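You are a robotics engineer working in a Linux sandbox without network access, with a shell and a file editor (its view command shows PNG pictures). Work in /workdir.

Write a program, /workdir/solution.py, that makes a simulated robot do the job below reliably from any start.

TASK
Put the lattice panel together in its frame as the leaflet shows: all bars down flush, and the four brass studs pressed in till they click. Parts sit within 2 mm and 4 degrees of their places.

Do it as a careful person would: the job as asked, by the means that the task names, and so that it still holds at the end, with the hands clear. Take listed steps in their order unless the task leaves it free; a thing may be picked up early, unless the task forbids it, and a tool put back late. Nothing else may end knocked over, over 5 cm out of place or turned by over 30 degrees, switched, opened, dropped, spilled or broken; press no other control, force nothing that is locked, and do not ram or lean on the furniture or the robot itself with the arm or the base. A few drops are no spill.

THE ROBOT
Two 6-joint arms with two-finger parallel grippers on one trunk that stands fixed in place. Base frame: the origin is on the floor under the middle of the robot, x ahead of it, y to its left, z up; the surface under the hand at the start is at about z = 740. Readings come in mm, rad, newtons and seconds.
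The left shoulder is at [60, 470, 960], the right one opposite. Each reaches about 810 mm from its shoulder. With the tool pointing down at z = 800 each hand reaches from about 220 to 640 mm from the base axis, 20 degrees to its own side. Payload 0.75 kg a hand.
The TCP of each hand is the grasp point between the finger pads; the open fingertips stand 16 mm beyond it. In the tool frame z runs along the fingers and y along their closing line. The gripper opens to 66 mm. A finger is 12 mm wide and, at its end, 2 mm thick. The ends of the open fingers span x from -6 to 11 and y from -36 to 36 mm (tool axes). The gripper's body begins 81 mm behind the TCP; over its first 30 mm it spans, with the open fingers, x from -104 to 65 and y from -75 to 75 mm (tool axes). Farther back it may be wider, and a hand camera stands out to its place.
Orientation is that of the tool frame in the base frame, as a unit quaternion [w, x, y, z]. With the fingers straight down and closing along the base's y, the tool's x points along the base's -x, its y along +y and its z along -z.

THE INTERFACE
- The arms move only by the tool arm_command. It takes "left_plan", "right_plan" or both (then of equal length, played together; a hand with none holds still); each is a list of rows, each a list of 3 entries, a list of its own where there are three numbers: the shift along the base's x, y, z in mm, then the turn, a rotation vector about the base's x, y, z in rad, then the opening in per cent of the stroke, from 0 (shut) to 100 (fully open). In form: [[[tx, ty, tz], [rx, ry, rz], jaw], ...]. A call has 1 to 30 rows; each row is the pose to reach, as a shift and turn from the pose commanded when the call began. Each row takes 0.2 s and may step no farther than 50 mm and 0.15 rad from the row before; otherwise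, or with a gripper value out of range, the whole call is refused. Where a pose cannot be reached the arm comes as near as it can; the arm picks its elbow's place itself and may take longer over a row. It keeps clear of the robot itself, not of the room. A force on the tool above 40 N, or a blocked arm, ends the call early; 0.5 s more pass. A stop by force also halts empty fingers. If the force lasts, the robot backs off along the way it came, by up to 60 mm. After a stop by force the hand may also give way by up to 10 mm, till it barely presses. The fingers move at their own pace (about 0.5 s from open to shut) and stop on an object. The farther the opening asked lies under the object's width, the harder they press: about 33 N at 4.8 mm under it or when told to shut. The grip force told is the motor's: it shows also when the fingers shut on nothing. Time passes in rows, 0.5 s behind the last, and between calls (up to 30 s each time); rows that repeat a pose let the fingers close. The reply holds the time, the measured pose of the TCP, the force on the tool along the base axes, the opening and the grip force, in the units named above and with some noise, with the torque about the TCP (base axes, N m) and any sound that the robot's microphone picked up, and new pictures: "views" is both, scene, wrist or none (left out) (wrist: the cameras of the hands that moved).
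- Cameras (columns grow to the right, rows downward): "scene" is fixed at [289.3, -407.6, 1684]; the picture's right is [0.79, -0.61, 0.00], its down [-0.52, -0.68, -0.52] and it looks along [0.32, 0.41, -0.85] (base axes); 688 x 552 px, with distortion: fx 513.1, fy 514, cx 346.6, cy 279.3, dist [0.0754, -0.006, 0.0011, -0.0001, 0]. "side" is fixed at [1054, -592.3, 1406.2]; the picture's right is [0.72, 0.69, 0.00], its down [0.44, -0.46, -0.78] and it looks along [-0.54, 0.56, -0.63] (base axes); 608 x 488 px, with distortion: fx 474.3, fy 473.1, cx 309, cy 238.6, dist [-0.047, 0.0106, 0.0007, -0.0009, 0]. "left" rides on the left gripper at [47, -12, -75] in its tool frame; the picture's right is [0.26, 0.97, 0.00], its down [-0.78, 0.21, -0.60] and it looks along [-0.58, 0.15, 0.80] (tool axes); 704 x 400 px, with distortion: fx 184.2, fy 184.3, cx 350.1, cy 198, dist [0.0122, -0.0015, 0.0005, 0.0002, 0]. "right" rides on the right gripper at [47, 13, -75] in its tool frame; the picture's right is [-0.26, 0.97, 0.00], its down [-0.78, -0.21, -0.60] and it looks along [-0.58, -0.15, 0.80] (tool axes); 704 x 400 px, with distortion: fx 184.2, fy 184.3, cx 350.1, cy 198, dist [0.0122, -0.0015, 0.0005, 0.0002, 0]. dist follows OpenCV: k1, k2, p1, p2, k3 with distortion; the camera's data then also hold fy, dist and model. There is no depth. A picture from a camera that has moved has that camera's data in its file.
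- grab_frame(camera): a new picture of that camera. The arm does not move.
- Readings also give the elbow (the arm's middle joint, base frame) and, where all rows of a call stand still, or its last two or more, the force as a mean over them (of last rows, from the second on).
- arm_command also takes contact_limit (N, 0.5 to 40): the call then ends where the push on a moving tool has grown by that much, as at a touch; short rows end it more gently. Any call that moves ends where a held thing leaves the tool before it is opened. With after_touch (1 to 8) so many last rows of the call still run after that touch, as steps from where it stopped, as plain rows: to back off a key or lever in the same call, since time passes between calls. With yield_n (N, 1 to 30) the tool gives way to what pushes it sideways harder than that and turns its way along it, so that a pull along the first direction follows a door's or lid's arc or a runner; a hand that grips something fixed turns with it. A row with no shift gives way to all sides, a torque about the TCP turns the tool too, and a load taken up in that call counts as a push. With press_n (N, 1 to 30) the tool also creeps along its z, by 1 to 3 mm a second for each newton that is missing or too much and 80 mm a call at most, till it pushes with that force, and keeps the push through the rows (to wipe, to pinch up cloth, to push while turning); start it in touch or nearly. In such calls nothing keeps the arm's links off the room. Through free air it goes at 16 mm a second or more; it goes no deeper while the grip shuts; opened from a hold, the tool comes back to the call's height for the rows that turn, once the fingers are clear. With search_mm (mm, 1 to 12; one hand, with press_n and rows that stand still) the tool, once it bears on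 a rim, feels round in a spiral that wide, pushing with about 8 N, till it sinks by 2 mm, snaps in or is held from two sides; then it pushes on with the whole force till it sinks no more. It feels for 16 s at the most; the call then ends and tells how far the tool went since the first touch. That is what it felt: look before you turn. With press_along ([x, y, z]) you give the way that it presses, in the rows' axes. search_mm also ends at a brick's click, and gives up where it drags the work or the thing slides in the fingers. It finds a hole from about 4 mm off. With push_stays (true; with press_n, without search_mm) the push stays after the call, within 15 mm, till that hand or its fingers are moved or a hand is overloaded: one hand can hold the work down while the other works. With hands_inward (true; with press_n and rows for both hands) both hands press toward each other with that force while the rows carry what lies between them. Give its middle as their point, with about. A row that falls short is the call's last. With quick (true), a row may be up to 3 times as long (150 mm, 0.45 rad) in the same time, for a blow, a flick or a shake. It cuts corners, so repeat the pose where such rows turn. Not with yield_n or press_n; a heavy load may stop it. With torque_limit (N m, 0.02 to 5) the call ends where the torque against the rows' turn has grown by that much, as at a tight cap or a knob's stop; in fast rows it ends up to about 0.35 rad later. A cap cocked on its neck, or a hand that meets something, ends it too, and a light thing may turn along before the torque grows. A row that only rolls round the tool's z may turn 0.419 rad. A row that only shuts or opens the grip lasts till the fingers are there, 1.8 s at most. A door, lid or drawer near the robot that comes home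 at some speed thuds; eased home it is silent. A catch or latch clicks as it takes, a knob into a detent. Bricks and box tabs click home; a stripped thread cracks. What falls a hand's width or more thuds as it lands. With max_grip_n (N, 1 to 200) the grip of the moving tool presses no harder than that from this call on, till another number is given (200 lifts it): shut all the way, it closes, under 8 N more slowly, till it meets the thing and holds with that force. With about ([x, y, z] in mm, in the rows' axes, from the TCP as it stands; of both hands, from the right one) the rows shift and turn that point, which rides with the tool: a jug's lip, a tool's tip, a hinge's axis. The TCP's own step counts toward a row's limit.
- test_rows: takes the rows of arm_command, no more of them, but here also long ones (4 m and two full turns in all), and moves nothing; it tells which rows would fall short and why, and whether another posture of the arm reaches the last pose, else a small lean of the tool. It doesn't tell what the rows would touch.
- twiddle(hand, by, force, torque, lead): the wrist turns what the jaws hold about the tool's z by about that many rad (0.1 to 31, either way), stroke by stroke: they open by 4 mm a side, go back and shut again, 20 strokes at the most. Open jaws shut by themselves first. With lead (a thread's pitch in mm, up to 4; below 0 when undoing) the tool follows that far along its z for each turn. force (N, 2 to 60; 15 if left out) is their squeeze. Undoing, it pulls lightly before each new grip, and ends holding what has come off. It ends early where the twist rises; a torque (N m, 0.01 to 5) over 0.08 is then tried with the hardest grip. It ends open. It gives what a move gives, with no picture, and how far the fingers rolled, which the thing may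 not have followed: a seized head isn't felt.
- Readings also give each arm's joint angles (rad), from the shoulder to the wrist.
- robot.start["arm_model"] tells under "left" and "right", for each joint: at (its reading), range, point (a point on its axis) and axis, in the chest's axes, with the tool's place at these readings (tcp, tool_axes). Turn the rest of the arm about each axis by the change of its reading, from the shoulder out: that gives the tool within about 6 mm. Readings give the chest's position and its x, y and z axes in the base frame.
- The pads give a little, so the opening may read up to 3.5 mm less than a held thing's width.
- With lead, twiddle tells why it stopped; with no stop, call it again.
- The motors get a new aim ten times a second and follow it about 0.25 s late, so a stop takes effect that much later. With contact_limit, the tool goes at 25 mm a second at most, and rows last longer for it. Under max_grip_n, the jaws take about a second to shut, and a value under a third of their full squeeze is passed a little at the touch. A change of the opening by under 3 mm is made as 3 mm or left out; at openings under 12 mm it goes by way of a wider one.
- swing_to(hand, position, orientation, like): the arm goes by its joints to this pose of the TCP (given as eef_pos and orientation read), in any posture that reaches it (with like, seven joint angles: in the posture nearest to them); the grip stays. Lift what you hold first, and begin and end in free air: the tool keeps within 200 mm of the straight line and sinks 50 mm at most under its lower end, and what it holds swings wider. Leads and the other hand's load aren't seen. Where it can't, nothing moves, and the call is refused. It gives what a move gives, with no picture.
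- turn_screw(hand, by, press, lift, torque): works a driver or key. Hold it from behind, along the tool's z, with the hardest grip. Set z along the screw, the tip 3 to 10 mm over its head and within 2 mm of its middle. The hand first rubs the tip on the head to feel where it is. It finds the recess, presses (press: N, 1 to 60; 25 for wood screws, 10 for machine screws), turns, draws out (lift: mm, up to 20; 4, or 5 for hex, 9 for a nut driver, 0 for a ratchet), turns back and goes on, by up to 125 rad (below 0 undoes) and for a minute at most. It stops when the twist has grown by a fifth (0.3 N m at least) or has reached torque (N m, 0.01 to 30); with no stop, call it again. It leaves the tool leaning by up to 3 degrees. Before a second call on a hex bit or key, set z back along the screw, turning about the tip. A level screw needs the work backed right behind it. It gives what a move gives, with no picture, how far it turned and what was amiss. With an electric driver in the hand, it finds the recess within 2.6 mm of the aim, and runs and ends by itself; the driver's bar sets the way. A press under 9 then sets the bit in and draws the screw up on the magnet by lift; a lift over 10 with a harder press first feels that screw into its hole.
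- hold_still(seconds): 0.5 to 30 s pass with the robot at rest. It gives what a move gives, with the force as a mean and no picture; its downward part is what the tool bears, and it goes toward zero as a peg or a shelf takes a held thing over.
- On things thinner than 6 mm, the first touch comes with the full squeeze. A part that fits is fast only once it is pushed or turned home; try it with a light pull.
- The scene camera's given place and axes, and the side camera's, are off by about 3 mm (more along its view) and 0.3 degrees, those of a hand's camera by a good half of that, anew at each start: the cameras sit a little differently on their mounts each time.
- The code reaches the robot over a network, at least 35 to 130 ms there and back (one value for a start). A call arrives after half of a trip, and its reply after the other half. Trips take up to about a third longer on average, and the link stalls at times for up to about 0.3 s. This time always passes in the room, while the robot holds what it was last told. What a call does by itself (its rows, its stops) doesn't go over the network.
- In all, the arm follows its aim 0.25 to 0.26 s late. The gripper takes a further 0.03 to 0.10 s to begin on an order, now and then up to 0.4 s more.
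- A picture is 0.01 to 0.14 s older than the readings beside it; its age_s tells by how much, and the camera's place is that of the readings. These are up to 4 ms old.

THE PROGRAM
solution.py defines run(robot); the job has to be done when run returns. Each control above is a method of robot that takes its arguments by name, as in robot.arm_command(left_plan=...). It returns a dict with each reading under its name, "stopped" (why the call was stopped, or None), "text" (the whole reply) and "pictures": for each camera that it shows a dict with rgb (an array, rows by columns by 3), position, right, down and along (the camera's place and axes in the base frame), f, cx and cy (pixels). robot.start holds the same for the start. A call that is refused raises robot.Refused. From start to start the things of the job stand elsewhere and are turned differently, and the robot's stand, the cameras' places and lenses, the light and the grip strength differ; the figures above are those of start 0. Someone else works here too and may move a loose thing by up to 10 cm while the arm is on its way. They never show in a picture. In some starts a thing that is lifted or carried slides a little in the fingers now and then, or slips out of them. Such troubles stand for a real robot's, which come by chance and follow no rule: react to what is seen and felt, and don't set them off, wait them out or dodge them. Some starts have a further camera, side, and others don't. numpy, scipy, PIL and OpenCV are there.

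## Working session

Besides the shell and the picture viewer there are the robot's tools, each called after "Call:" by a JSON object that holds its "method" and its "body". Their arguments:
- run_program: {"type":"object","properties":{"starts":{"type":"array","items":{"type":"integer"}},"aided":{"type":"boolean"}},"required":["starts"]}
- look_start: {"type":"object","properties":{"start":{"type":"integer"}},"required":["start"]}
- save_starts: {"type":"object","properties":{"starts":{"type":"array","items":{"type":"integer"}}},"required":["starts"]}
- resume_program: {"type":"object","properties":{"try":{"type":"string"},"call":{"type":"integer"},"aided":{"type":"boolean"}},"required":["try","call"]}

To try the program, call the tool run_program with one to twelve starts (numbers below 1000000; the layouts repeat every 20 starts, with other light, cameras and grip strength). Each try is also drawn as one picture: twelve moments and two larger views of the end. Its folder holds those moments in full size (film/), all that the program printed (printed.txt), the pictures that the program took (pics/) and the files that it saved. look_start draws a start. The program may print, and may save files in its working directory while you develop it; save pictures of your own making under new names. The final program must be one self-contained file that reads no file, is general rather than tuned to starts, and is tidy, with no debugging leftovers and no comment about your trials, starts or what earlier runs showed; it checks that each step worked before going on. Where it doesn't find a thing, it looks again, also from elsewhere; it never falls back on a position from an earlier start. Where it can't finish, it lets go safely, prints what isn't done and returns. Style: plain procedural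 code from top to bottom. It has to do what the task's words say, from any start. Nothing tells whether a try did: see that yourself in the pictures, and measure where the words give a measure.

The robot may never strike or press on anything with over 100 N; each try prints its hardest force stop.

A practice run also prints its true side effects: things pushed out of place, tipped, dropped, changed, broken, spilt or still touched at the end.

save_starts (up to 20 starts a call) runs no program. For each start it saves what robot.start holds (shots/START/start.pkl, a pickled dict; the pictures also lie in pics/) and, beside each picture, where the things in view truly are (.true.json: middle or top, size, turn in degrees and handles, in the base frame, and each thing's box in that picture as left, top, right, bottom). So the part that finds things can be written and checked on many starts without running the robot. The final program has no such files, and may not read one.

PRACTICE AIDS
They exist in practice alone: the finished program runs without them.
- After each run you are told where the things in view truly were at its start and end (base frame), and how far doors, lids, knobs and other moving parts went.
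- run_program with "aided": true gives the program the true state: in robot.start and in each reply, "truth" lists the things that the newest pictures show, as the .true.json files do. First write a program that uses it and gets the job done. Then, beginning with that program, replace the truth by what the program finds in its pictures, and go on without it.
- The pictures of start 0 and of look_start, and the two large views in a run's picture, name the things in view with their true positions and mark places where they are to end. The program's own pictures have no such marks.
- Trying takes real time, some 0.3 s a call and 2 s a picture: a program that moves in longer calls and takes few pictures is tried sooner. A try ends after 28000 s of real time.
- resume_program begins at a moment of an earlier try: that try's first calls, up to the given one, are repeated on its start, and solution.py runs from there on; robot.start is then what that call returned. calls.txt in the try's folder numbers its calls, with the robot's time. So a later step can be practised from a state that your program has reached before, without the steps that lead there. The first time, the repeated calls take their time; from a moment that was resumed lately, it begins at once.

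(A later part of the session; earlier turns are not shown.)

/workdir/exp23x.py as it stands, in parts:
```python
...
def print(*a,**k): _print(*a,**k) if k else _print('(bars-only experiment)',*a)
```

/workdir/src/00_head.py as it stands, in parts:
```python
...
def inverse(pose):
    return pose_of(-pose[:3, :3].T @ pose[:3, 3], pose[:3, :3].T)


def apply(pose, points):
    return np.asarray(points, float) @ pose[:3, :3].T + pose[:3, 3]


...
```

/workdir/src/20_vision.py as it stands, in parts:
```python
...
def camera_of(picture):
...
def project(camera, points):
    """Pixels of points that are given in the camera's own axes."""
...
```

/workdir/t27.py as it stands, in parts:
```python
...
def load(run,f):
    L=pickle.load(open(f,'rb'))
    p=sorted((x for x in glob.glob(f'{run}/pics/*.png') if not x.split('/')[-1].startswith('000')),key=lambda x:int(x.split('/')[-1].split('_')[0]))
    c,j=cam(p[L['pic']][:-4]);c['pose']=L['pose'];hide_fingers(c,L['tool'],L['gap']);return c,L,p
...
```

Call:
{"method": "run_program", "body": {"starts": [128,129,130,131,132,133,134,135,136,137,138,139]}}

```text
start 128: the program ran to its end; ended at 1056 s after 580 calls; force stops 0; side effects: none; picture: runs/031_start128/film.png
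truly, at the start (base frame, mm): long teak bar middle [597.0, -187.0, 752.0], turned -1.0 degrees; long teak bar middle [590.0, -231.0, 752.0], turned 0.0 degrees; long teak bar middle [587.0, -278.0, 752.0], turned 2.0 degrees; long teak bar middle [564.0, -332.0, 752.0], turned -1.0 degrees; short ash bar middle [388.0, 359.0, 752.0], turned -105.0 degrees; short ash bar middle [482.0, 397.0, 752.0], turned -82.0 degrees; short ash bar middle [551.0, 391.0, 752.0], turned -78.0 degrees; short ash bar middle [620.0, 382.0, 752.0], turned -92.0 degrees; short ash bar middle [665.0, 367.0, 752.0], turned -90.0 degrees; short ash bar middle [703.0, 367.0, 752.0], turned -92.0 degrees; brass stud middle [509.0, -380.0, 758.0], turned -90.0 degrees; brass stud middle [561.0, -380.0, 758.0], turned -90.0 degrees; brass stud middle [613.0, -380.0, 758.0], turned -90.0 degrees; brass stud middle [665.0, -380.0, 758.0], turned -90.0 degrees; lattice frame middle [572.0, 40.0, 752.0], turned -90.0 degrees
truly, at the end (base frame, mm): long teak bar middle [509.0, 40.0, 752.0], turned 90.0 degrees; long teak bar middle [551.0, 40.0, 752.0], turned 90.0 degrees; long teak bar middle [635.0, 40.0, 752.0], turned 90.0 degrees; long teak bar middle [593.0, 40.0, 752.0], turned 90.0 degrees; short ash bar middle [572.0, 145.0, 752.0], turned 0.0 degrees; short ash bar middle [572.0, 103.0, 752.0], turned 0.0 degrees; short ash bar middle [572.0, 19.0, 752.0], turned 0.0 degrees; short ash bar middle [572.0, 61.0, 752.0], turned 0.0 degrees; short ash bar middle [572.0, -23.0, 752.0], turned 180.0 degrees; short ash bar middle [572.0, -65.0, 752.0], turned 180.0 degrees; brass stud middle [461.0, -113.0, 764.0], turned -15.0 degrees; brass stud middle [462.0, 193.0, 764.0], turned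 30.0 degrees; brass stud middle [684.0, 192.0, 764.0], turned 0.0 degrees; brass stud middle [683.0, -114.0, 764.0], turned -115.0 degrees
Done: all bars are flush and the four studs have clicked.

start 129: the program ran to its end; ended at 1037 s after 566 calls; force stops 0; side effects: none; picture: runs/031_start129/film.png
truly, at the start (base frame, mm): long teak bar middle [619.0, -172.0, 752.0], turned 2.0 degrees; long teak bar middle [611.0, -232.0, 752.0], turned 2.0 degrees; long teak bar middle [575.0, -276.0, 752.0], turned 1.0 degrees; long teak bar middle [617.0, -322.0, 752.0], turned -4.0 degrees; short ash bar middle [354.0, 349.0, 752.0], turned -73.0 degrees; short ash bar middle [474.0, 406.0, 752.0], turned -105.0 degrees; short ash bar middle [557.0, 334.0, 752.0], turned -97.0 degrees; short ash bar middle [613.0, 360.0, 752.0], turned -90.0 degrees; short ash bar middle [647.0, 371.0, 752.0], turned -91.0 degrees; short ash bar middle [696.0, 430.0, 752.0], turned -89.0 degrees; brass stud middle [509.0, -380.0, 758.0], turned -90.0 degrees; brass stud middle [561.0, -380.0, 758.0], turned -90.0 degrees; brass stud middle [613.0, -380.0, 758.0], turned -90.0 degrees; brass stud middle [665.0, -380.0, 758.0], turned -90.0 degrees; tool tray middle [395.0, -700.0, 757.0], turned -90.0 degrees; pocket level middle [467.0, -700.0, 760.0], turned -87.0 degrees
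truly, at the end (base frame, mm): long teak bar middle [509.0, 40.0, 752.0], turned 90.0 degrees; long teak bar middle [635.0, 39.0, 752.0], turned 90.0 degrees; long teak bar middle [593.0, 39.0, 752.0], turned 90.0 degrees; long teak bar middle [551.0, 39.0, 752.0], turned 90.0 degrees; short ash bar middle [572.0, 144.0, 752.0], turned 180.0 degrees; short ash bar middle [572.0, 102.0, 752.0], turned 180.0 degrees; short ash bar middle [572.0, 18.0, 752.0], turned 0.0 degrees; short ash bar middle [572.0, 60.0, 752.0], turned 0.0 degrees; short ash bar middle [572.0, -24.0, 752.0], turned 180.0 degrees; short ash bar middle [571.0, -66.0, 752.0], turned 180.0 degrees; brass stud middle [460.0, -113.0, 764.0], turned -92.0 degrees; brass stud middle [683.0, 192.0, 764.0], turned -27.0 degrees; brass stud middle [461.0, 193.0, 764.0], turned 16.0 degrees; brass stud middle [682.0, -114.0, 764.0], turned -105.0 degrees
Done: all bars are flush and the four studs have clicked.

start 130: the program ran to its end; ended at 998 s after 544 calls; force stops 0; side effects: none; picture: runs/031_start130/film.png
truly, at the start (base frame, mm): long teak bar middle [578.0, -183.0, 752.0], turned 3.0 degrees; long teak bar middle [596.0, -234.0, 752.0], turned -2.0 degrees; long teak bar middle [592.0, -278.0, 752.0], turned -2.0 degrees; long teak bar middle [482.0, -328.0, 752.0], turned -3.0 degrees; short ash bar middle [380.0, 331.0, 752.0], turned -102.0 degrees; short ash bar middle [482.0, 418.0, 752.0], turned -74.0 degrees; short ash bar middle [567.0, 373.0, 752.0], turned -91.0 degrees; short ash bar middle [608.0, 361.0, 752.0], turned -96.0 degrees; short ash bar middle [667.0, 373.0, 752.0], turned -88.0 degrees; short ash bar middle [740.0, 397.0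, 752.0], turned -96.0 degrees; brass stud middle [509.0, -380.0, 758.0], turned -90.0 degrees; brass stud middle [561.0, -380.0, 758.0], turned -90.0 degrees; brass stud middle [613.0, -380.0, 758.0], turned -90.0 degrees; brass stud middle [665.0, -380.0, 758.0], turned -90.0 degrees; lattice frame middle [572.0, 40.0, 752.0], turned -90.0 degrees
truly, at the end (base frame, mm): long teak bar middle [508.0, 40.0, 752.0], turned 90.0 degrees; long teak bar middle [550.0, 39.0, 752.0], turned 90.0 degrees; long teak bar middle [592.0, 39.0, 752.0], turned 90.0 degrees; long teak bar middle [634.0, 39.0, 752.0], turned 90.0 degrees; short ash bar middle [572.0, 144.0, 752.0], turned 0.0 degrees; short ash bar middle [571.0, 60.0, 752.0], turned 0.0 degrees; short ash bar middle [571.0, 18.0, 752.0], turned 0.0 degrees; short ash bar middle [572.0, 102.0, 752.0], turned 0.0 degrees; short ash bar middle [571.0, -24.0, 752.0], turned 180.0 degrees; short ash bar middle [571.0, -66.0, 752.0], turned 0.0 degrees; brass stud middle [460.0, -113.0, 764.0], turned -16.0 degrees; brass stud middle [461.0, 193.0, 764.0], turned 14.0 degrees; brass stud middle [682.0, -114.0, 764.0], turned -16.0 degrees; brass stud middle [683.0, 192.0, 764.0], turned 14.0 degrees
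Done: all bars are flush and the four studs have clicked.

start 131: the program ran to its end; ended at 1045 s after 568 calls; force stops 0; side effects: none; picture: runs/031_start131/film.png
truly, at the start (base frame, mm): long teak bar middle [624.0, -188.0, 752.0], turned -3.0 degrees; long teak bar middle [588.0, -236.0, 752.0], turned -3.0 degrees; long teak bar middle [612.0, -274.0, 752.0], turned 0.0 degrees; long teak bar middle [502.0, -326.0, 752.0], turned 2.0 degrees; short ash bar middle [378.0, 309.0, 752.0], turned -114.0 degrees; short ash bar middle [491.0, 340.0, 752.0], turned -74.0 degrees; short ash bar middle [575.0, 343.0, 752.0], turned -89.0 degrees; short ash bar middle [613.0, 363.0, 752.0], turned -88.0 degrees; short ash bar middle [650.0, 349.0, 752.0], turned -91.0 degrees; short ash bar middle [709.0, 385.0, 752.0], turned -80.0 degrees; brass stud middle [509.0, -380.0, 758.0], turned -90.0 degrees; brass stud middle [561.0, -380.0, 758.0], turned -90.0 degrees; brass stud middle [613.0, -380.0, 758.0], turned -90.0 degrees; brass stud middle [665.0, -380.0, 758.0], turned -90.0 degrees; lattice frame middle [572.0, 40.0, 752.0], turned -90.0 degrees
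truly, at the end (base frame, mm): long teak bar middle [509.0, 40.0, 752.0], turned 90.0 degrees; long teak bar middle [551.0, 40.0, 752.0], turned 90.0 degrees; long teak bar middle [593.0, 40.0, 752.0], turned 90.0 degrees; long teak bar middle [635.0, 40.0, 752.0], turned 90.0 degrees; short ash bar middle [572.0, 145.0, 752.0], turned 0.0 degrees; short ash bar middle [572.0, 61.0, 752.0], turned 0.0 degrees; short ash bar middle [572.0, 103.0, 752.0], turned 0.0 degrees; short ash bar middle [572.0, 19.0, 752.0], turned 0.0 degrees; short ash bar middle [572.0, -23.0, 752.0], turned -180.0 degrees; short ash bar middle [572.0, -65.0, 752.0], turned -180.0 degrees; brass stud middle [462.0, -113.0, 764.0], turned -15.0 degrees; brass stud middle [684.0, -112.0, 764.0], turned -130.0 degrees; brass stud middle [683.0, 194.0, 764.0], turned 2.0 degrees; brass stud middle [461.0, 193.0, 764.0], turned -85.0 degrees
Done: all bars are flush and the four studs have clicked.

start 132: the program ran to its end; ended at 1229 s after 675 calls; force stops 0; side effects: none; picture: runs/031_start132/film.png
truly, at the start (base frame, mm): long teak bar middle [597.0, -175.0, 752.0], turned 3.0 degrees; long teak bar middle [590.0, -217.0, 752.0], turned 2.0 degrees; long teak bar middle [603.0, -277.0, 752.0], turned 3.0 degrees; long teak bar middle [593.0, -321.0, 752.0], turned -1.0 degrees; short ash bar middle [441.0, 394.0, 752.0], turned -93.0 degrees; short ash bar middle [500.0, 379.0, 752.0], turned -83.0 degrees; short ash bar middle [569.0, 339.0, 752.0], turned -85.0 degrees; short ash bar middle [610.0, 376.0, 752.0], turned -89.0 degrees; short ash bar middle [659.0, 357.0, 752.0], turned -94.0 degrees; short ash bar middle [706.0, 419.0, 752.0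], turned -93.0 degrees; brass stud middle [509.0, -380.0, 758.0], turned -90.0 degrees; brass stud middle [561.0, -380.0, 758.0], turned -90.0 degrees; brass stud middle [613.0, -380.0, 758.0], turned -90.0 degrees; brass stud middle [665.0, -380.0, 758.0], turned -90.0 degrees; lattice frame middle [572.0, 40.0, 752.0], turned -90.0 degrees
truly, at the end (base frame, mm): long teak bar middle [509.0, 40.0, 752.0], turned 90.0 degrees; long teak bar middle [551.0, 40.0, 752.0], turned 90.0 degrees; long teak bar middle [635.0, 39.0, 752.0], turned 90.0 degrees; long teak bar middle [593.0, 39.0, 752.0], turned 90.0 degrees; short ash bar middle [572.0, 144.0, 752.0], turned 0.0 degrees; short ash bar middle [572.0, 102.0, 752.0], turned 0.0 degrees; short ash bar middle [572.0, 60.0, 752.0], turned 0.0 degrees; short ash bar middle [572.0, 18.0, 752.0], turned 0.0 degrees; short ash bar middle [571.0, -24.0, 752.0], turned 180.0 degrees; short ash bar middle [571.0, -65.0, 752.0], turned 180.0 degrees; brass stud middle [460.0, -113.0, 764.0], turned 15.0 degrees; brass stud middle [682.0, -114.0, 764.0], turned -15.0 degrees; brass stud middle [462.0, 193.0, 764.0], turned 30.0 degrees; brass stud middle [684.0, 192.0, 764.0], turned 5.0 degrees
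Done: all bars are flush and the four studs have clicked.

start 133: the program ran to its end; ended at 1074 s after 606 calls; force stops 0; side effects: none; picture: runs/031_start133/film.png
truly, at the start (base frame, mm): long teak bar middle [613.0, -179.0, 752.0], turned 0.0 degrees; long teak bar middle [582.0, -233.0, 752.0], turned -3.0 degrees; long teak bar middle [604.0, -277.0, 752.0], turned 1.0 degrees; long teak bar middle [558.0, -326.0, 752.0], turned -5.0 degrees; short ash bar middle [449.0, 370.0, 752.0], turned -87.0 degrees; short ash bar middle [513.0, 331.0, 752.0], turned -84.0 degrees; short ash bar middle [565.0, 400.0, 752.0], turned -88.0 degrees; short ash bar middle [616.0, 356.0, 752.0], turned -92.0 degrees; short ash bar middle [660.0, 354.0, 752.0], turned -89.0 degrees; short ash bar middle [701.0, 399.0, 752.0], turned -91.0 degrees; brass stud middle [509.0, -380.0, 758.0], turned -90.0 degrees; brass stud middle [561.0, -380.0, 758.0], turned -90.0 degrees; brass stud middle [613.0, -380.0, 758.0], turned -90.0 degrees; brass stud middle [665.0, -380.0, 758.0], turned -90.0 degrees; lattice frame middle [572.0, 40.0, 752.0], turned -90.0 degrees
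truly, at the end (base frame, mm): long teak bar middle [509.0, 39.0, 752.0], turned 90.0 degrees; long teak bar middle [551.0, 39.0, 752.0], turned 90.0 degrees; long teak bar middle [593.0, 39.0, 752.0], turned 90.0 degrees; long teak bar middle [635.0, 39.0, 752.0], turned 90.0 degrees; short ash bar middle [572.0, 144.0, 752.0], turned 0.0 degrees; short ash bar middle [572.0, 18.0, 752.0], turned 0.0 degrees; short ash bar middle [572.0, 102.0, 752.0], turned 0.0 degrees; short ash bar middle [572.0, 60.0, 752.0], turned 0.0 degrees; short ash bar middle [572.0, -24.0, 752.0], turned 180.0 degrees; short ash bar middle [572.0, -66.0, 752.0], turned 180.0 degrees; brass stud middle [461.0, -114.0, 764.0], turned -13.0 degrees; brass stud middle [461.0, 192.0, 764.0], turned -107.0 degrees; brass stud middle [683.0, -114.0, 764.0], turned -15.0 degrees; brass stud middle [683.0, 192.0, 764.0], turned 15.0 degrees
Done: all bars are flush and the four studs have clicked.

start 134: the program ran to its end; ended at 997 s after 555 calls; force stops 0; side effects: none; picture: runs/031_start134/film.png
truly, at the start (base frame, mm): long teak bar middle [558.0, -176.0, 752.0], turned 4.0 degrees; long teak bar middle [635.0, -238.0, 752.0], turned -1.0 degrees; long teak bar middle [610.0, -279.0, 752.0], turned -1.0 degrees; long teak bar middle [594.0, -329.0, 752.0], turned -1.0 degrees; short ash bar middle [348.0, 281.0, 752.0], turned -128.0 degrees; short ash bar middle [466.0, 352.0, 752.0], turned -82.0 degrees; short ash bar middle [542.0, 413.0, 752.0], turned -84.0 degrees; short ash bar middle [599.0, 422.0, 752.0], turned -83.0 degrees; short ash bar middle [660.0, 374.0, 752.0], turned -94.0 degrees; short ash bar middle [723.0, 389.0, 752.0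], turned -77.0 degrees; brass stud middle [509.0, -380.0, 758.0], turned -90.0 degrees; brass stud middle [561.0, -380.0, 758.0], turned -90.0 degrees; brass stud middle [613.0, -380.0, 758.0], turned -90.0 degrees; brass stud middle [665.0, -380.0, 758.0], turned -90.0 degrees; lattice frame middle [572.0, 40.0, 752.0], turned -90.0 degrees
truly, at the end (base frame, mm): long teak bar middle [551.0, 40.0, 752.0], turned 90.0 degrees; long teak bar middle [509.0, 40.0, 752.0], turned 90.0 degrees; long teak bar middle [593.0, 40.0, 752.0], turned 90.0 degrees; long teak bar middle [635.0, 40.0, 752.0], turned 90.0 degrees; short ash bar middle [572.0, 145.0, 752.0], turned 0.0 degrees; short ash bar middle [572.0, 61.0, 752.0], turned 0.0 degrees; short ash bar middle [572.0, 103.0, 752.0], turned 0.0 degrees; short ash bar middle [572.0, 19.0, 752.0], turned 0.0 degrees; short ash bar middle [572.0, -23.0, 752.0], turned 180.0 degrees; short ash bar middle [572.0, -65.0, 752.0], turned 180.0 degrees; brass stud middle [461.0, -112.0, 764.0], turned -105.0 degrees; brass stud middle [683.0, -113.0, 764.0], turned -147.0 degrees; brass stud middle [684.0, 193.0, 764.0], turned 2.0 degrees; brass stud middle [462.0, 194.0, 764.0], turned 16.0 degrees
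Done: all bars are flush and the four studs have clicked.

start 135: the program ran to its end; ended at 1148 s after 622 calls; force stops 0; side effects: none; picture: runs/031_start135/film.png
truly, at the start (base frame, mm): long teak bar middle [679.0, -187.0, 752.0], turned -3.0 degrees; long teak bar middle [589.0, -235.0, 752.0], turned -2.0 degrees; long teak bar middle [612.0, -274.0, 752.0], turned 0.0 degrees; long teak bar middle [598.0, -328.0, 752.0], turned 2.0 degrees; short ash bar middle [382.0, 284.0, 752.0], turned -81.0 degrees; short ash bar middle [521.0, 402.0, 752.0], turned -97.0 degrees; short ash bar middle [571.0, 374.0, 752.0], turned -93.0 degrees; short ash bar middle [613.0, 365.0, 752.0], turned -86.0 degrees; short ash bar middle [658.0, 374.0, 752.0], turned -89.0 degrees; short ash bar middle [711.0, 399.0, 752.0], turned -90.0 degrees; brass stud middle [509.0, -380.0, 758.0], turned -90.0 degrees; brass stud middle [561.0, -380.0, 758.0], turned -90.0 degrees; brass stud middle [613.0, -380.0, 758.0], turned -90.0 degrees; brass stud middle [665.0, -380.0, 758.0], turned -90.0 degrees; lattice frame middle [572.0, 40.0, 752.0], turned -90.0 degrees
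truly, at the end (base frame, mm): long teak bar middle [509.0, 41.0, 752.0], turned 90.0 degrees; long teak bar middle [551.0, 41.0, 752.0], turned 90.0 degrees; long teak bar middle [635.0, 41.0, 752.0], turned 90.0 degrees; long teak bar middle [593.0, 41.0, 752.0], turned 90.0 degrees; short ash bar middle [572.0, 146.0, 752.0], turned 180.0 degrees; short ash bar middle [572.0, 20.0, 752.0], turned 0.0 degrees; short ash bar middle [572.0, 61.0, 752.0], turned 180.0 degrees; short ash bar middle [572.0, 104.0, 752.0], turned 0.0 degrees; short ash bar middle [572.0, -22.0, 752.0], turned 180.0 degrees; short ash bar middle [572.0, -64.0, 752.0], turned 180.0 degrees; brass stud middle [461.0, -112.0, 764.0], turned -91.0 degrees; brass stud middle [684.0, 194.0, 764.0], turned 0.0 degrees; brass stud middle [462.0, 194.0, 764.0], turned -91.0 degrees; brass stud middle [683.0, -112.0, 764.0], turned -106.0 degrees
Done: all bars are flush and the four studs have clicked.

start 136: the program ran to its end; ended at 1057 s after 600 calls; force stops 0; side effects: none; picture: runs/031_start136/film.png
truly, at the start (base frame, mm): long teak bar middle [635.0, -175.0, 752.0], turned 3.0 degrees; long teak bar middle [523.0, -215.0, 752.0], turned 1.0 degrees; long teak bar middle [593.0, -278.0, 752.0], turned -3.0 degrees; long teak bar middle [612.0, -325.0, 752.0], turned 3.0 degrees; short ash bar middle [435.0, 372.0, 752.0], turned -89.0 degrees; short ash bar middle [521.0, 426.0, 752.0], turned -93.0 degrees; short ash bar middle [564.0, 343.0, 752.0], turned -90.0 degrees; short ash bar middle [612.0, 359.0, 752.0], turned -92.0 degrees; short ash bar middle [660.0, 391.0, 752.0], turned -85.0 degrees; short ash bar middle [702.0, 385.0,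 752.0], turned -88.0 degrees; brass stud middle [509.0, -380.0, 758.0], turned -90.0 degrees; brass stud middle [561.0, -380.0, 758.0], turned -90.0 degrees; brass stud middle [613.0, -380.0, 758.0], turned -90.0 degrees; brass stud middle [665.0, -380.0, 758.0], turned -90.0 degrees; lattice frame middle [572.0, 40.0, 752.0], turned -90.0 degrees
truly, at the end (base frame, mm): long teak bar middle [509.0, 40.0, 752.0], turned 90.0 degrees; long teak bar middle [551.0, 40.0, 752.0], turned 90.0 degrees; long teak bar middle [635.0, 40.0, 752.0], turned 90.0 degrees; long teak bar middle [593.0, 40.0, 752.0], turned 90.0 degrees; short ash bar middle [572.0, 103.0, 752.0], turned 0.0 degrees; short ash bar middle [572.0, 145.0, 752.0], turned 0.0 degrees; short ash bar middle [572.0, 61.0, 752.0], turned 0.0 degrees; short ash bar middle [572.0, 19.0, 752.0], turned 0.0 degrees; short ash bar middle [572.0, -23.0, 752.0], turned 180.0 degrees; short ash bar middle [572.0, -65.0, 752.0], turned 180.0 degrees; brass stud middle [461.0, -113.0, 764.0], turned -16.0 degrees; brass stud middle [461.0, 193.0, 764.0], turned 0.0 degrees; brass stud middle [683.0, 193.0, 764.0], turned 0.0 degrees; brass stud middle [683.0, -113.0, 764.0], turned -31.0 degrees
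Done: all bars are flush and the four studs have clicked.

start 137: the program ran to its end; ended at 1031 s after 585 calls; force stops 0; side effects: none; picture: runs/031_start137/film.png
truly, at the start (base frame, mm): long teak bar middle [612.0, -182.0, 752.0], turned 1.0 degrees; long teak bar middle [519.0, -221.0, 752.0], turned -3.0 degrees; long teak bar middle [575.0, -266.0, 752.0], turned -1.0 degrees; long teak bar middle [569.0, -316.0, 752.0], turned 3.0 degrees; short ash bar middle [394.0, 284.0, 752.0], turned -102.0 degrees; short ash bar middle [506.0, 419.0, 752.0], turned -92.0 degrees; short ash bar middle [559.0, 368.0, 752.0], turned -90.0 degrees; short ash bar middle [601.0, 343.0, 752.0], turned -94.0 degrees; short ash bar middle [668.0, 376.0, 752.0], turned -92.0 degrees; short ash bar middle [762.0, 394.0, 752.0], turned -109.0 degrees; brass stud middle [509.0, -380.0, 758.0], turned -90.0 degrees; brass stud middle [561.0, -380.0, 758.0], turned -90.0 degrees; brass stud middle [613.0, -380.0, 758.0], turned -90.0 degrees; brass stud middle [665.0, -380.0, 758.0], turned -90.0 degrees; lattice frame middle [572.0, 40.0, 752.0], turned -90.0 degrees
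truly, at the end (base frame, mm): long teak bar middle [508.0, 40.0, 752.0], turned 90.0 degrees; long teak bar middle [550.0, 40.0, 752.0], turned 90.0 degrees; long teak bar middle [634.0, 39.0, 752.0], turned 90.0 degrees; long teak bar middle [592.0, 40.0, 752.0], turned 90.0 degrees; short ash bar middle [571.0, 145.0, 752.0], turned 0.0 degrees; short ash bar middle [571.0, 103.0, 752.0], turned 0.0 degrees; short ash bar middle [571.0, 61.0, 752.0], turned 0.0 degrees; short ash bar middle [571.0, 19.0, 752.0], turned 0.0 degrees; short ash bar middle [571.0, -23.0, 752.0], turned 180.0 degrees; short ash bar middle [571.0, -65.0, 752.0], turned 0.0 degrees; brass stud middle [460.0, -113.0, 764.0], turned -16.0 degrees; brass stud middle [683.0, 193.0, 764.0], turned -75.0 degrees; brass stud middle [461.0, 193.0, 764.0], turned 1.0 degrees; brass stud middle [682.0, -113.0, 764.0], turned -105.0 degrees
Done: all bars are flush and the four studs have clicked.

start 138: the program ran to its end; ended at 1177 s after 636 calls; force stops 0; side effects: none; picture: runs/031_start138/film.png
truly, at the start (base frame, mm): long teak bar middle [613.0, -182.0, 752.0], turned 0.0 degrees; long teak bar middle [588.0, -228.0, 752.0], turned -3.0 degrees; long teak bar middle [591.0, -269.0, 752.0], turned -2.0 degrees; long teak bar middle [594.0, -326.0, 752.0], turned -5.0 degrees; short ash bar middle [381.0, 287.0, 752.0], turned -92.0 degrees; short ash bar middle [474.0, 357.0, 752.0], turned -97.0 degrees; short ash bar middle [533.0, 382.0, 752.0], turned -81.0 degrees; short ash bar middle [592.0, 338.0, 752.0], turned -96.0 degrees; short ash bar middle [638.0, 369.0, 752.0], turned -92.0 degrees; short ash bar middle [737.0, 386.0, 752.0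], turned -61.0 degrees; brass stud middle [509.0, -380.0, 758.0], turned -90.0 degrees; brass stud middle [561.0, -380.0, 758.0], turned -90.0 degrees; brass stud middle [613.0, -380.0, 758.0], turned -90.0 degrees; brass stud middle [665.0, -380.0, 758.0], turned -90.0 degrees; lattice frame middle [572.0, 40.0, 752.0], turned -90.0 degrees
truly, at the end (base frame, mm): long teak bar middle [509.0, 40.0, 752.0], turned 90.0 degrees; long teak bar middle [635.0, 41.0, 752.0], turned 90.0 degrees; long teak bar middle [593.0, 40.0, 752.0], turned 90.0 degrees; long teak bar middle [551.0, 40.0, 752.0], turned 90.0 degrees; short ash bar middle [572.0, 103.0, 752.0], turned 0.0 degrees; short ash bar middle [572.0, 146.0, 752.0], turned 0.0 degrees; short ash bar middle [572.0, 61.0, 752.0], turned 0.0 degrees; short ash bar middle [572.0, 19.0, 752.0], turned 0.0 degrees; short ash bar middle [572.0, -65.0, 752.0], turned -180.0 degrees; short ash bar middle [572.0, -23.0, 752.0], turned -180.0 degrees; brass stud middle [461.0, -113.0, 764.0], turned 77.0 degrees; brass stud middle [683.0, 194.0, 764.0], turned -16.0 degrees; brass stud middle [461.0, 193.0, 764.0], turned -105.0 degrees; brass stud middle [683.0, -112.0, 764.0], turned -29.0 degrees
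Done: all bars are flush and the four studs have clicked.

start 139: the program ran to its end; ended at 1097 s after 597 calls; force stops 0; side effects: none; picture: runs/031_start139/film.png
truly, at the start (base frame, mm): long teak bar middle [685.0, -189.0, 752.0], turned -1.0 degrees; long teak bar middle [609.0, -239.0, 752.0], turned -1.0 degrees; long teak bar middle [600.0, -273.0, 752.0], turned 1.0 degrees; long teak bar middle [583.0, -320.0, 752.0], turned -4.0 degrees; short ash bar middle [362.0, 331.0, 752.0], turned -112.0 degrees; short ash bar middle [458.0, 388.0, 752.0], turned -87.0 degrees; short ash bar middle [541.0, 359.0, 752.0], turned -70.0 degrees; short ash bar middle [614.0, 388.0, 752.0], turned -89.0 degrees; short ash bar middle [654.0, 360.0, 752.0], turned -93.0 degrees; short ash bar middle [706.0, 373.0, 752.0], turned -92.0 degrees; brass stud middle [509.0, -380.0, 758.0], turned -90.0 degrees; brass stud middle [561.0, -380.0, 758.0], turned -90.0 degrees; brass stud middle [613.0, -380.0, 758.0], turned -90.0 degrees; brass stud middle [665.0, -380.0, 758.0], turned -90.0 degrees; lattice frame middle [572.0, 40.0, 752.0], turned -90.0 degrees
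truly, at the end (base frame, mm): long teak bar middle [509.0, 40.0, 752.0], turned 90.0 degrees; long teak bar middle [635.0, 40.0, 752.0], turned 90.0 degrees; long teak bar middle [551.0, 40.0, 752.0], turned 90.0 degrees; long teak bar middle [593.0, 40.0, 752.0], turned 90.0 degrees; short ash bar middle [572.0, 145.0, 752.0], turned 0.0 degrees; short ash bar middle [572.0, 103.0, 752.0], turned 0.0 degrees; short ash bar middle [572.0, 19.0, 752.0], turned 0.0 degrees; short ash bar middle [572.0, 61.0, 752.0], turned 0.0 degrees; short ash bar middle [573.0, -23.0, 752.0], turned -180.0 degrees; short ash bar middle [573.0, -65.0, 752.0], turned -180.0 degrees; brass stud middle [462.0, -113.0, 764.0], turned -91.0 degrees; brass stud middle [684.0, -113.0, 764.0], turned -13.0 degrees; brass stud middle [461.0, 193.0, 764.0], turned -90.0 degrees; brass stud middle [683.0, 193.0, 764.0], turned 15.0 degrees
Done: all bars are flush and the four studs have clicked.
```

```bash
cd /workdir; cat > t19b.py <<'EOF'
exec(open('/workdir/dev.py').read())
def cam(f):
    j=json.load(open(f+'.json'));j['rgb']=cv2.imread(f+'.png')[:,:,::-1];return camera_of(j),j
out=[]
for d in sorted(glob.glob('runs/%s*/pics'%sys.argv[1])):
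    S=sorted(glob.glob(d+'/*scene.png'),key=lambda x:int(x.split('/')[-1].split('_')[0]))
    a,b=[cv2.GaussianBlur(cv2.imread(f,0).astype(np.float32),(0,0),.8) for f in (S[2],S[-1])];c,_=cam(S[2][:-4])
    P=project(c,apply(inverse(c['pose']),np.array([[750,-110,790],[750,190,790],[800,190,960],[800,-110,960.]]))).astype(np.int32);m=np.zeros(a.shape,np.uint8);cv2.fillConvexPoly(m,P,1)
    out.append('%s %.3f'%(d.split('/')[1][-3:],np.corrcoef(a[m>0],b[m>0])[0,1]))
print('leaflet corr',*out,sep=' | ')
EOF
python3 t19b.py 031; python3 t19b.py 030; for r in runs/031_*; do echo == $r $(tail -1 $r/trace.txt); grep -E "took False|LOWER|NOT HOME|FAILED|AGAIN|STOPPED|KEYS|FORGET|FOUND|SET ASIDE|ALIGN|NO STUD|SOUND|gone [a-z]" $r/trace.txt | grep -v "snap" | cut -c1-170; grep -c snap $r/trace.txt; done
```

```text
leaflet corr | 128 1.000 | 129 1.000 | 130 1.000 | 131 0.999 | 132 1.000 | 133 0.999 | 134 1.000 | 135 1.000 | 136 1.000 | 137 1.000 | 138 1.000 | 139 1.000
leaflet corr | 104 0.999 | 107 1.000 | 111 0.999 | 119 1.000 | 120 1.000 | 124 1.000
== runs/031_start128 END call 580 t 1056 cpu 144
SURVEY call 223 - 225 missing [0, 0, 0] gone sh(668,372,90) new sh(676,453,91)
4
== runs/031_start129 END call 566 t 1037 cpu 141
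4
== runs/031_start130 END call 544 t 998 cpu 137
4
== runs/031_start131 END call 568 t 1045 cpu 143
4
== runs/031_start132 END call 675 t 1229 cpu 161
   STOPPED call 565 stopped in row 4 (right hand): the held thing left the tool; the commanded pose is now the measured one
  MOVE FAILED
  took False 0.0
SET ASIDE
  FORGET st(503,-368,0)
FOUND STUD [ 500.4 -368.8  757.9] tilt 0 yaw 0 m 0.96/28
   STOPPED call 583 stopped in row 4 (right hand): the held thing left the tool; the commanded pose is now the measured one
  MOVE FAILED
  took False 0.0
SET ASIDE
  FORGET st(504,-369,-1)
FOUND STUD [ 537.  -323.4  750.3] tilt 90 yaw -35 m 0.87/31
FOUND STUD [ 537.  -323.   750.3] tilt 90 yaw -35 m 0.88/24
  FORGET st(383,51,60 Z749 PITCH 0 ROLL 63 m0.00)
FOUND STUD [384.9  50.1 750.3] tilt 90 yaw 61 m 0.75/32
FOUND STUD [385.2  50.5 750.3] tilt 90 yaw 60 m 0.76/37
  FORGET st(383,51,120 Z749 PITCH 0 ROLL 63 m0.00)
FOUND STUD [388.   48.5 750.3] tilt 90 yaw 125 m 0.74/35
FOUND STUD [387.6  48.6 750.3] tilt 90 yaw 126 m 0.90/30
4
== runs/031_start133 END call 606 t 1074 cpu 137
4
== runs/031_start134 END call 555 t 997 cpu 144
SURVEY call 18 - 20 missing [0, 0, 0] gone lo(592,-236,-1) new lo(634,-237,-1)
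4
== runs/031_start135 END call 622 t 1148 cpu 147
  DIP AGAIN -0.024
4
== runs/031_start136 END call 600 t 1057 cpu 141
  took False 24.9
  ALIGN True shift -42 cross 115/148
4
== runs/031_start137 END call 585 t 1031 cpu 135
  MOVE FAILED
  MOVE FAILED
  MOVE FAILED
4
== runs/031_start138 END call 636 t 1177 cpu 176
   STOPPED call 285 stopped in row 4 (left hand): the held thing left the tool; the commanded pose is now the measured one
  MOVE FAILED
  took False 0.0
SET ASIDE
  FORGET sh(639,373,88 Z809 PITCH 0 ROLL -15 m0.80)
  ALIGN True shift -5 cross 16/30
  took False 33.8
  FORGET sh(393,44,90 Z747 PITCH 0 ROLL 90 m0.00)
  FORGET sh(393,44,90 Z754 PITCH 0 ROLL 20 m0.00)
  TRAVEL FAILED
   STOPPED call 595 stopped in row 5 (right hand): the held thing left the tool; the commanded pose is now the measured one
  TRAVEL FAILED
  LOWER FAILED call 596 0.0
SET ASIDE
  FORGET st(496,-250,28)
FOUND STUD [ 616.2 -299.3  750.3] tilt 90 yaw -134 m 0.71/28
FOUND STUD [ 616.6 -299.3  750.3] tilt 90 yaw -135 m 0.63/27
4
== runs/031_start139 END call 597 t 1097 cpu 167
   STOPPED call 103 stopped in row 4 (left hand): the held thing left the tool; the commanded pose is now the measured one
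  MOVE FAILED
  took False 0.0
SET ASIDE
  FORGET lo(389,-58,-90 Z805 PITCH -0 ROLL -0 m0.91)
   STOPPED call 118 stopped in row 4 (left hand): the held thing left the tool; the commanded pose is now the measured one
  MOVE FAILED
  took False 0.0
SET ASIDE
  FORGET lo(389,-55,91 Z807 PITCH 0 ROLL 0 m0.90)
   STOPPED call 165 stopped in row 3 (right hand): the held thing left the tool; the commanded pose is now the measured one
  MOVE FAILED
  LOWER FAILED call 172 0.0
SET ASIDE
  FORGET lo(395,-52,90 Z772 PITCH 2 ROLL -1 m0.00)
4
```

```bash
cd /workdir; grep -B6 -A8 "took False 24.9" runs/031_start136/trace.txt | cut -c1-170; echo ======; grep -B4 -A3 "MOVE FAILED" runs/031_start137/trace.txt | cut -c1-170; echo =====; sed -n '/STOPPED call 285/,/Z754 PITCH/p' runs/031_start138/trace.txt | grep -v "  moved\|refit" | cut -c1-150 | head -90; grep -B8 -A6 -m1 "TRAVEL FAILED" runs/031_start138/trace.txt | cut -c1-170
```

```text
  survey 18 - 20 missing [0, 0, 0] gone  new 
TAKE call 20 t 61 long [ 644.4 -165.5  752. ] right k=-2 L=25 w=14 head 3 lean 25 roll 0 strain 0.9
  look 22 r m0.88/1540 shift 0.8 1 | m0.79/343 x 0.0 y [-0.  -0.3] z [0. 0.] F [ 1.2  0.9 -0.7]
  align True shift 0 cross 124/165
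  settle 0 True [-1.6 -1.2 -1.  -1.6 -1.2 -1. ]
  settle 5 False [2.7 2.4 4.4 2.7 2.4 4.4]
  took False 24.9
  survey 31 - 33 missing [0, 0, 0] gone  new 
TAKE call 33 t 83 long [ 644.4 -165.7  752. ] right k=-2 L=20 w=14 head 3 lean 20 roll 0 strain 0.2
  look 35 r m0.87/1532 shift 0.4 2 | m0.78/344 x 0.1 y [0.  0.1] z [0. 0.] F [-0.7  0.9 -0.6]
  align True shift 0 cross 121/158
  settle 1 True [-0.1 -0.7 -1.6 -0.1 -0.7 -1.6]
  settle 4 True [-0.5 -0.  -0.1 -0.5 -0.  -0.1]
  took True 13.2
  TO [517.9  49.4] roll 0 head 90 lean 20 roll 0 True strain 1.2
======
  refit m0.88/131 x -0.0 y [-0.1 -0.3] z [2.3 9. ]
  heights [2.3 9. ]
  look 195 l m0.88/1178 shift 0.5 1 | m0.86/86 x -0.1 y [ 0.  -0.2] z [2.4 9.8] F [ 3.5 -2.1 -0.9]
  PRESS left [655.2  14.7 777.2]
  MOVE FAILED
  settle 0 False [ 0.2 -0.2 37.3  0.2 -0.2 37.3]
  MOVE FAILED
    tip [-5.2  4.2 24.1] rot [28. 34. -0.] F [ 1.8 -1.3  1.5]
    tip [-2.1  0.7 32.2] rot [ 6. 16. -1.] F [-3.3  3.4 -1.7]
    tip [-2.5  0.6 47.9] rot [ 8. 21. -1.] F [ 12.8 -10.   -3.7]
--
    tip [-0.6  0.8  6.7] rot [1. 6. 2.] F [-9.2  5.8  0. ]
    tip [ 0.6 -0.2  7.9] rot [-0. -3. -3.] F [-2.   1.3  0.5]
    tip [-0.1  0.4  4.2] rot [ 0. -2. -3.] F [ 0.6 -0.4 -0.4]
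  settle 2 True [-0.   0.4  0.2 -0.   0.4  0.2]
  MOVE FAILED
    tip [-5.9  4.7 -9.3] rot [26. 27. -4.] F [3.  0.  4.2]
    tip [-2.3  1.6 -0.8] rot [ 6. 10. -2.] F [-4.5  3.1 -0.2]
    tip [-3.2  2.1 19.7] rot [ 6. 12. -2.] F [-6.5  4.8 -1. ]
=====
   STOPPED call 285 stopped in row 4 (left hand): the held thing left the tool; the commanded pose is now the measured one
  MOVE FAILED
  took False 0.0
SET ASIDE
  FORGET sh(639,373,88 Z809 PITCH 0 ROLL -15 m0.80)
SURVEY call 290 - 292 missing [0, 0, 0] gone  new sh(658,371,86 Z747 PITCH 0 ROLL 90 m0.90)
TAKE call 292 t 562 short [735.9 391.3 752. ] left k=1 L=35 w=14 head -61 lean 35 roll 15 strain 0.6
  look 295 l m0.67/905 shift 0.1 0 | m0.78/135 x -0.2 y [ 0.8 -4.4] z [0. 0.] F [-3.6 -0.5  0.4]
  align True shift 0 cross 5/7
  settle 0 True [-0.9  0.2 -1.5 -0.9  0.2 -1.5]
  settle 0 True [ 0.5 -0.1 -0.6  0.5 -0.1 -0.6]
  took True 13.0
  TO [393.1 -56.3] roll 0 head -90 lean 35 roll 0 False strain 0.2
  look 304 l m0.84/885 shift 0.2 3 held | m0.00/0 x -1.0 y [2.5 1.6] z [36.5 36.4] F [ 1.4 -2.2 -1.9]
  grip turn -0.075 (all -0.077) slide [2.9 0.  1.6] x 0.7 y [2.3 0.7] z [45.2 28.3]
  settle 2 True [-0.1 -0.4  0.5 -0.1 -1.1  0.6]
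  lowered True call 311
  survey 311 - 313 missing [0, 0, 0] gone  new 
TAKE call 313 t 607 short [393.1 -56.3 752. ] right k=-2 L=25 w=14 head 90 lean 25 roll 0 strain 0.2
  look 315 r m0.69/636 shift 0.2 1 | m0.50/179 x -0.4 y [-2.2 -2. ] z [0. 0.] F [-2.7 -1.9 -1.6]
  ALIGN True shift -5 cross 16/30
  settle 0 True [-1.1  0.2 -2.4 -1.1  0.2 -2.4]
  settle 1 True [-0.4  0.7 -1.  -0.4  0.7 -1. ]
  took True 13.1
  TO [572.  -19.1] roll 0 head 0 lean 25 roll 0 True strain 2.3
  look 324 r m0.77/1807 shift 1.8 3 held | m0.00/0 x -1.9 y [-1.9 -2.8] z [33.9 31.8] F [-0.8 -2.6 -1.2]
  grip turn -0.008 (all -0.006) slide [-1.9  0.1 -0.8] x 1.3 y [-0.9 -2. ] z [34.5 34.7]
  settle 3 True [-0.4 -0.7 -0.7 -0.4 -0.2  0.2]
  look 333 r m0.74/1483 shift 1.8 2 held | m0.00/0 x -1.0 y [-0.  -0.9] z [0.6 0.3] F [ 1.8  4.2 -1.1]
  grip turn 0.002 (all -0.004) slide [-0.1  0.1  0.2] x 0.4 y [-0.5 -1.5] z [-0.3 -0.8]
  lowered True call 336
  finish call 336 [572.  -19.1]
  look 338 r m0.78/1405 shift 1.2 2 | m0.96/130 x 0.3 y [ 0.2 -0.1] z [0. 0.] F [ 1.6  0.3 -1.6]
  heights [ 0.2 -0.1]
  home
  survey 338 - 340 missing [0, 0, 0] gone  new 
TAKE call 340 t 656 short [657.8 369.8 747. ] left k=0 L=110 w=28 head -5 lean 20 roll 0 strain 0.0
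  look 342 l m0.79/541 shift 0.8 1 | m0.91/319 x 1.5 y [-0.  0.] z [ 0.5 -0.6] F [-7.8  2.6  0. ]
  align True shift 0 cross 159/205
  settle 0 True [-0.6 -0.2 -1.1 -0.6 -0.2 -1.1]
  settle 5 False [-0.2 -2.4 -1.3 -0.2 -2.4 -1.3]
  took False 33.8
  survey 351 - 353 missing [0, 0, 0] gone  new 
TAKE call 353 t 680 short [657.9 371.3 747. ] left k=-1 L=110 w=28 head -4 lean 20 roll 0 strain 0.0
  look 355 l m0.80/696 shift 0.3 1 | m0.91/301 x -0.0 y [-0.  0.] z [0.1 0.1] F [-6.8  1.9 -0.6]
  align True shift 0 cross 160/201
  settle 2 True [-1.1  0.5 -0.4 -1.1  0.5 -0.4]
  settle 1 True [-1.1 -0.6  0.2 -1.1 -0.6  0.2]
  took True 26.2
  TO [393.   43.7] roll 90 head 0 lean 20 roll 0 False strain 0.2
  look 366 l m0.79/403 shift 0.1 1 held | m0.00/0 x 1.7 y [38.6 39.2] z [-0.1 -0. ] F [-3.8  5.1 -0.5]
  grip turn -0.015 (all -0.020) slide [ 0.6  0.1 -0.1] x 0.5 y [38.7 39.3] z [-0.5 -1.1]
  settle 0 True [-1.  -1.6 -0.1 -1.  -1.   0.5]
  FORGET sh(393,44,90 Z747 PITCH 0 ROLL 90 m0.00)
  lowered True call 372
SURVEY call 372 - 374 missing [0, 0, 0] gone  new sh(394,40,90 Z747 PITCH 0 ROLL 90 m0.87)
TAKE call 374 t 716 short [393.7  40.2 747. ] left k=1 L=70 w=28 head -0 lean -20 roll 0 strain 0.1
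  look 376 l m0.76/1050 shift 0.3 2 | m0.72/178 x 0.3 y [ 0. -0.] z [1.1 1.2] F [ 1.  -1.2 -0.8]
  align True shift 0 cross 64/86
  settle 0 True [ 0.4 -0.5  1.2  0.4 -0.5  1.2]
  settle 4 True [ 0.3 -0.7  0.1  0.3 -0.7  0.1]
  took True 26.2
  TO [393.   43.7] roll 20 head 0 lean 50 roll 0 False strain 0.6
  look 388 l m0.72/158 shift 0.3 1 held | m0.00/0 x 0.0 y [13.  13.5] z [33.3 33.4] F [-1.   2.1 -0.8]
  grip turn 0.021 (all 0.024) slide [ 0.5  0.  -0.1] x 0.4 y [13.5 13.4] z [34.4 33. ]
  settle 0 True [ 1.  -0.3 -1.6  1.  -0.7 -2.1]
  FORGET sh(393,44,90 Z754 PITCH 0 ROLL 20 m0.00)
  heights [ 0.2 -0.4]
  home
  finish call 420 [572.  -19.1]
  look 422 r m0.77/1370 shift 0.2 1 | m0.94/124 x 0.3 y [-0.3 -0.4] z [0. 0.] F [-1.5 -0.1 -0.9]
  refit m0.94/124 x 0.2 y [-0.3 -0.1] z [ 0.3 -1. ]
  heights [ 0.3 -1. ]
  home
  finish call 422 [571.8 148.9]
  TRAVEL FAILED
  look 425 l m0.69/1176 shift 0.5 2 | m0.90/131 x 0.4 y [-0.4 -0.3] z [0. 0.] F [ 0.8 -0.6 -0.1]
  refit m0.91/135 x 0.3 y [-0.   0.1] z [0.2 2.2]
  heights [0.2 2.2]
  look 427 l m0.77/1462 shift 0.4 1 | m0.93/83 x -1.8 y [0.1 0.4] z [0.2 2.2] F [ 3.5 -0.8 -0.4]
  PRESS left [661.2 146.4 769.8]
    tip [-1.8  0.5  3.8] rot [ 4.  4. -2.] F [-7.4  4.   1. ]
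```

```bash
cd /workdir; sed -n '/finish call 19[0-3]/,/  home/p' runs/031_start137/trace.txt | cut -c1-140; grep -n "^ *19[3-9]\|^ *20[0-9]" runs/031_start137/calls.txt | cut -c1-150 | head -20; python3 - <<'EOF'
exec(open('/workdir/dev.py').read())
D=pickle.load(open('runs/031_start137/drv.pkl','rb'))
for d in D:
    if 192<d['n']<212: print(d['n'],d['h'],d['before'].round(2),d['path'][-1].round(2),len(d['path']),d['ok'])
D=pickle.load(open('runs/031_start136/drv.pkl','rb'))
for d in D:
    if 22<d['n']<31: print(d['n'],d['h'],((d['before']-d['path'][-1])*1e3).round(0),((d['after']-d['path'][-1])*1e3).round(0),d['path'][-1].round(2),(d['lag']*1e3).round(0))
EOF
```

```text
  finish call 191 [567.8  17.8]
  look 193 l m0.77/1698 shift 0.5 2 | m0.76/117 x -0.2 y [-7.9 -2.1] z [0. 0.] F [-0.3 -0.9 -0.2]
  refit m0.88/131 x -0.0 y [-0.1 -0.3] z [2.3 9. ]
  heights [2.3 9. ]
  look 195 l m0.88/1178 shift 0.5 1 | m0.86/86 x -0.1 y [ 0.  -0.2] z [2.4 9.8] F [ 3.5 -2.1 -0.9]
  PRESS left [655.2  14.7 777.2]
  MOVE FAILED
  settle 0 False [ 0.2 -0.2 37.3  0.2 -0.2 37.3]
  MOVE FAILED
    tip [-5.2  4.2 24.1] rot [28. 34. -0.] F [ 1.8 -1.3  1.5]
    tip [-2.1  0.7 32.2] rot [ 6. 16. -1.] F [-3.3  3.4 -1.7]
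    tip [-2.5  0.6 47.9] rot [ 8. 21. -1.] F [ 12.8 -10.   -3.7]
    tip [-2.4  1.8 77.4] rot [15. 20. -2.] F [11.7 -8.8 -1.1]
  look 201 l m0.78/1740 shift 0.5 1 | m0.87/144 x 0.0 y [-0.2 -0.5] z [2.2 9.6] F [ 2.1 -2.5 -0.9]
  refit m0.86/143 x -0.0 y [-0.1 -0.1] z [ 2.3 10.2]
  heights [ 2.3 10.2]
  look 203 l m0.87/1169 shift 0.4 3 | m0.85/85 x -0.6 y [-0.1 -0.2] z [2.1 9.9] F [ 0.8 -0.6  0.7]
  PRESS left [655.1  14.9 778.3]
    tip [-0.6  0.8  6.7] rot [1. 6. 2.] F [-9.2  5.8  0. ]
    tip [ 0.6 -0.2  7.9] rot [-0. -3. -3.] F [-2.   1.3  0.5]
    tip [-0.1  0.4  4.2] rot [ 0. -2. -3.] F [ 0.6 -0.4 -0.4]
  settle 2 True [-0.   0.4  0.2 -0.   0.4  0.2]
  MOVE FAILED
    tip [-5.9  4.7 -9.3] rot [26. 27. -4.] F [3.  0.  4.2]
    tip [-2.3  1.6 -0.8] rot [ 6. 10. -2.] F [-4.5  3.1 -0.2]
    tip [-3.2  2.1 19.7] rot [ 6. 12. -2.] F [-6.5  4.8 -1. ]
    tip [-2.4  2.4 51.9] rot [10.  8. -3.] F [11.5 -7.5 -1.1]
  look 212 l m0.79/1747 shift 0.3 3 | m0.94/142 x 0.3 y [-0.3  1.1] z [-0.3  1.3] F [ 2.7 -1.8 -0.4]
  refit m0.94/142 x 0.2 y [0. 0.] z [ 0.1 -0.1]
  heights [ 0.1 -0.1]
  home
193:193 371.1 s grab_frame
194:194 374.0 s arm_command
195:195 374.2 s grab_frame
196:196 375.7 s arm_command
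197:197 376.6 s arm_command
198:198 378.0 s arm_command
199:199 379.4 s arm_command
200:200 381.5 s arm_command
201:201 381.6 s grab_frame
202:202 384.5 s arm_command
203:203 384.5 s grab_frame
204:204 386.4 s arm_command
205:205 387.6 s arm_command
206:206 388.8 s arm_command
207:207 389.9 s arm_command
208:208 391.0 s arm_command
209:209 392.3 s arm_command
194 left [ 0.66  0.56  1.52  0.32  0.42 -0.41] [0.64 1.11 0.69 0.05 0.48 0.  ] 2 True
198 left [ 0.64  1.13  0.68  0.06  0.49 -0.  ] [ 0.64  1.09  0.67  0.06  0.53 -0.  ] 1 True
199 left [ 0.64  1.1   0.67  0.06  0.53 -0.  ] [ 0.64  1.06  0.64  0.06  0.6  -0.  ] 1 True
200 left [ 0.64  1.07  0.64  0.05  0.6  -0.  ] [ 0.66  0.56  1.51  0.32  0.42 -0.41] 2 True
202 left [ 0.66  0.56  1.51  0.31  0.42 -0.4 ] [0.64 1.11 0.69 0.05 0.48 0.  ] 2 True
204 left [0.64 1.11 0.69 0.06 0.49 0.  ] [0.64 1.18 0.68 0.05 0.43 0.  ] 1 True
205 left [0.64 1.17 0.68 0.05 0.44 0.  ] [0.64 1.18 0.68 0.05 0.43 0.  ] 1 True
206 left [ 0.64  1.17  0.68  0.06  0.43 -0.01] [0.64 1.18 0.68 0.05 0.43 0.  ] 1 True
209 left [ 0.64  1.18  0.69  0.06  0.43 -0.01] [ 0.64  1.14  0.7   0.06  0.46 -0.  ] 1 True
210 left [ 0.64  1.13  0.71  0.06  0.45 -0.01] [ 0.64  1.08  0.71  0.06  0.51 -0.  ] 1 True
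211 left [ 0.64  1.08  0.7   0.05  0.51 -0.  ] [ 0.66  0.56  1.51  0.32  0.42 -0.41] 2 True
23 right [ -2. -50. -22.  43.  71. -51.] [ 1. -1.  4. -1.  3.  2.] [ 0.63  0.75  1.44 -0.42  0.61  0.85] [-1. -2.  2.  0.  0. -1.]
24 right [  4. -57.  22.  20.  39. -20.] [ 4. -2.  3. -1.  3.  1.] [ 0.63  0.8   1.42 -0.44  0.58  0.87] [-1. -2.  2.  0.  1. -1.]
25 right [ 4. -2.  3. -1.  3.  1.] [ 2. -1. -6.  2.  0. -2.] [ 0.63  0.8   1.42 -0.44  0.58  0.87] [-0. -2.  1.  1.  1. -1.]
26 right [ 2. -1. -6.  2.  0. -2.] [ 2. -2.  8.  6.  0.  0.] [ 0.63  0.8   1.42 -0.44  0.58  0.87] [ 0. -2.  2.  2.  1. -1.]
27 right [ 2. -2.  8.  6.  0.  0.] [ 2. -2. -4. -5.  1.  1.] [ 0.63  0.8   1.42 -0.44  0.58  0.87] [ 0. -2.  2.  1.  1. -1.]
28 right [ 2. -2. -4. -5.  1.  1.] [ 1. -2.  5.  2. -0. -2.] [ 0.63  0.8   1.42 -0.44  0.58  0.87] [ 1. -3.  2.  1.  1. -1.]
29 right [ 1. -2.  5.  2. -0. -2.] [ 1. -1. -9. -0.  1. -0.] [ 0.63  0.8   1.42 -0.44  0.58  0.87] [ 1. -3.  1.  1.  1. -1.]
30 right [ -0.  45.  -1. -26. -40.  31.] [-0.  1.  1.  1. -5. -2.] [ 0.63  0.75  1.41 -0.42  0.62  0.84] [ 1. -3.  1.  1.  0. -2.]
```

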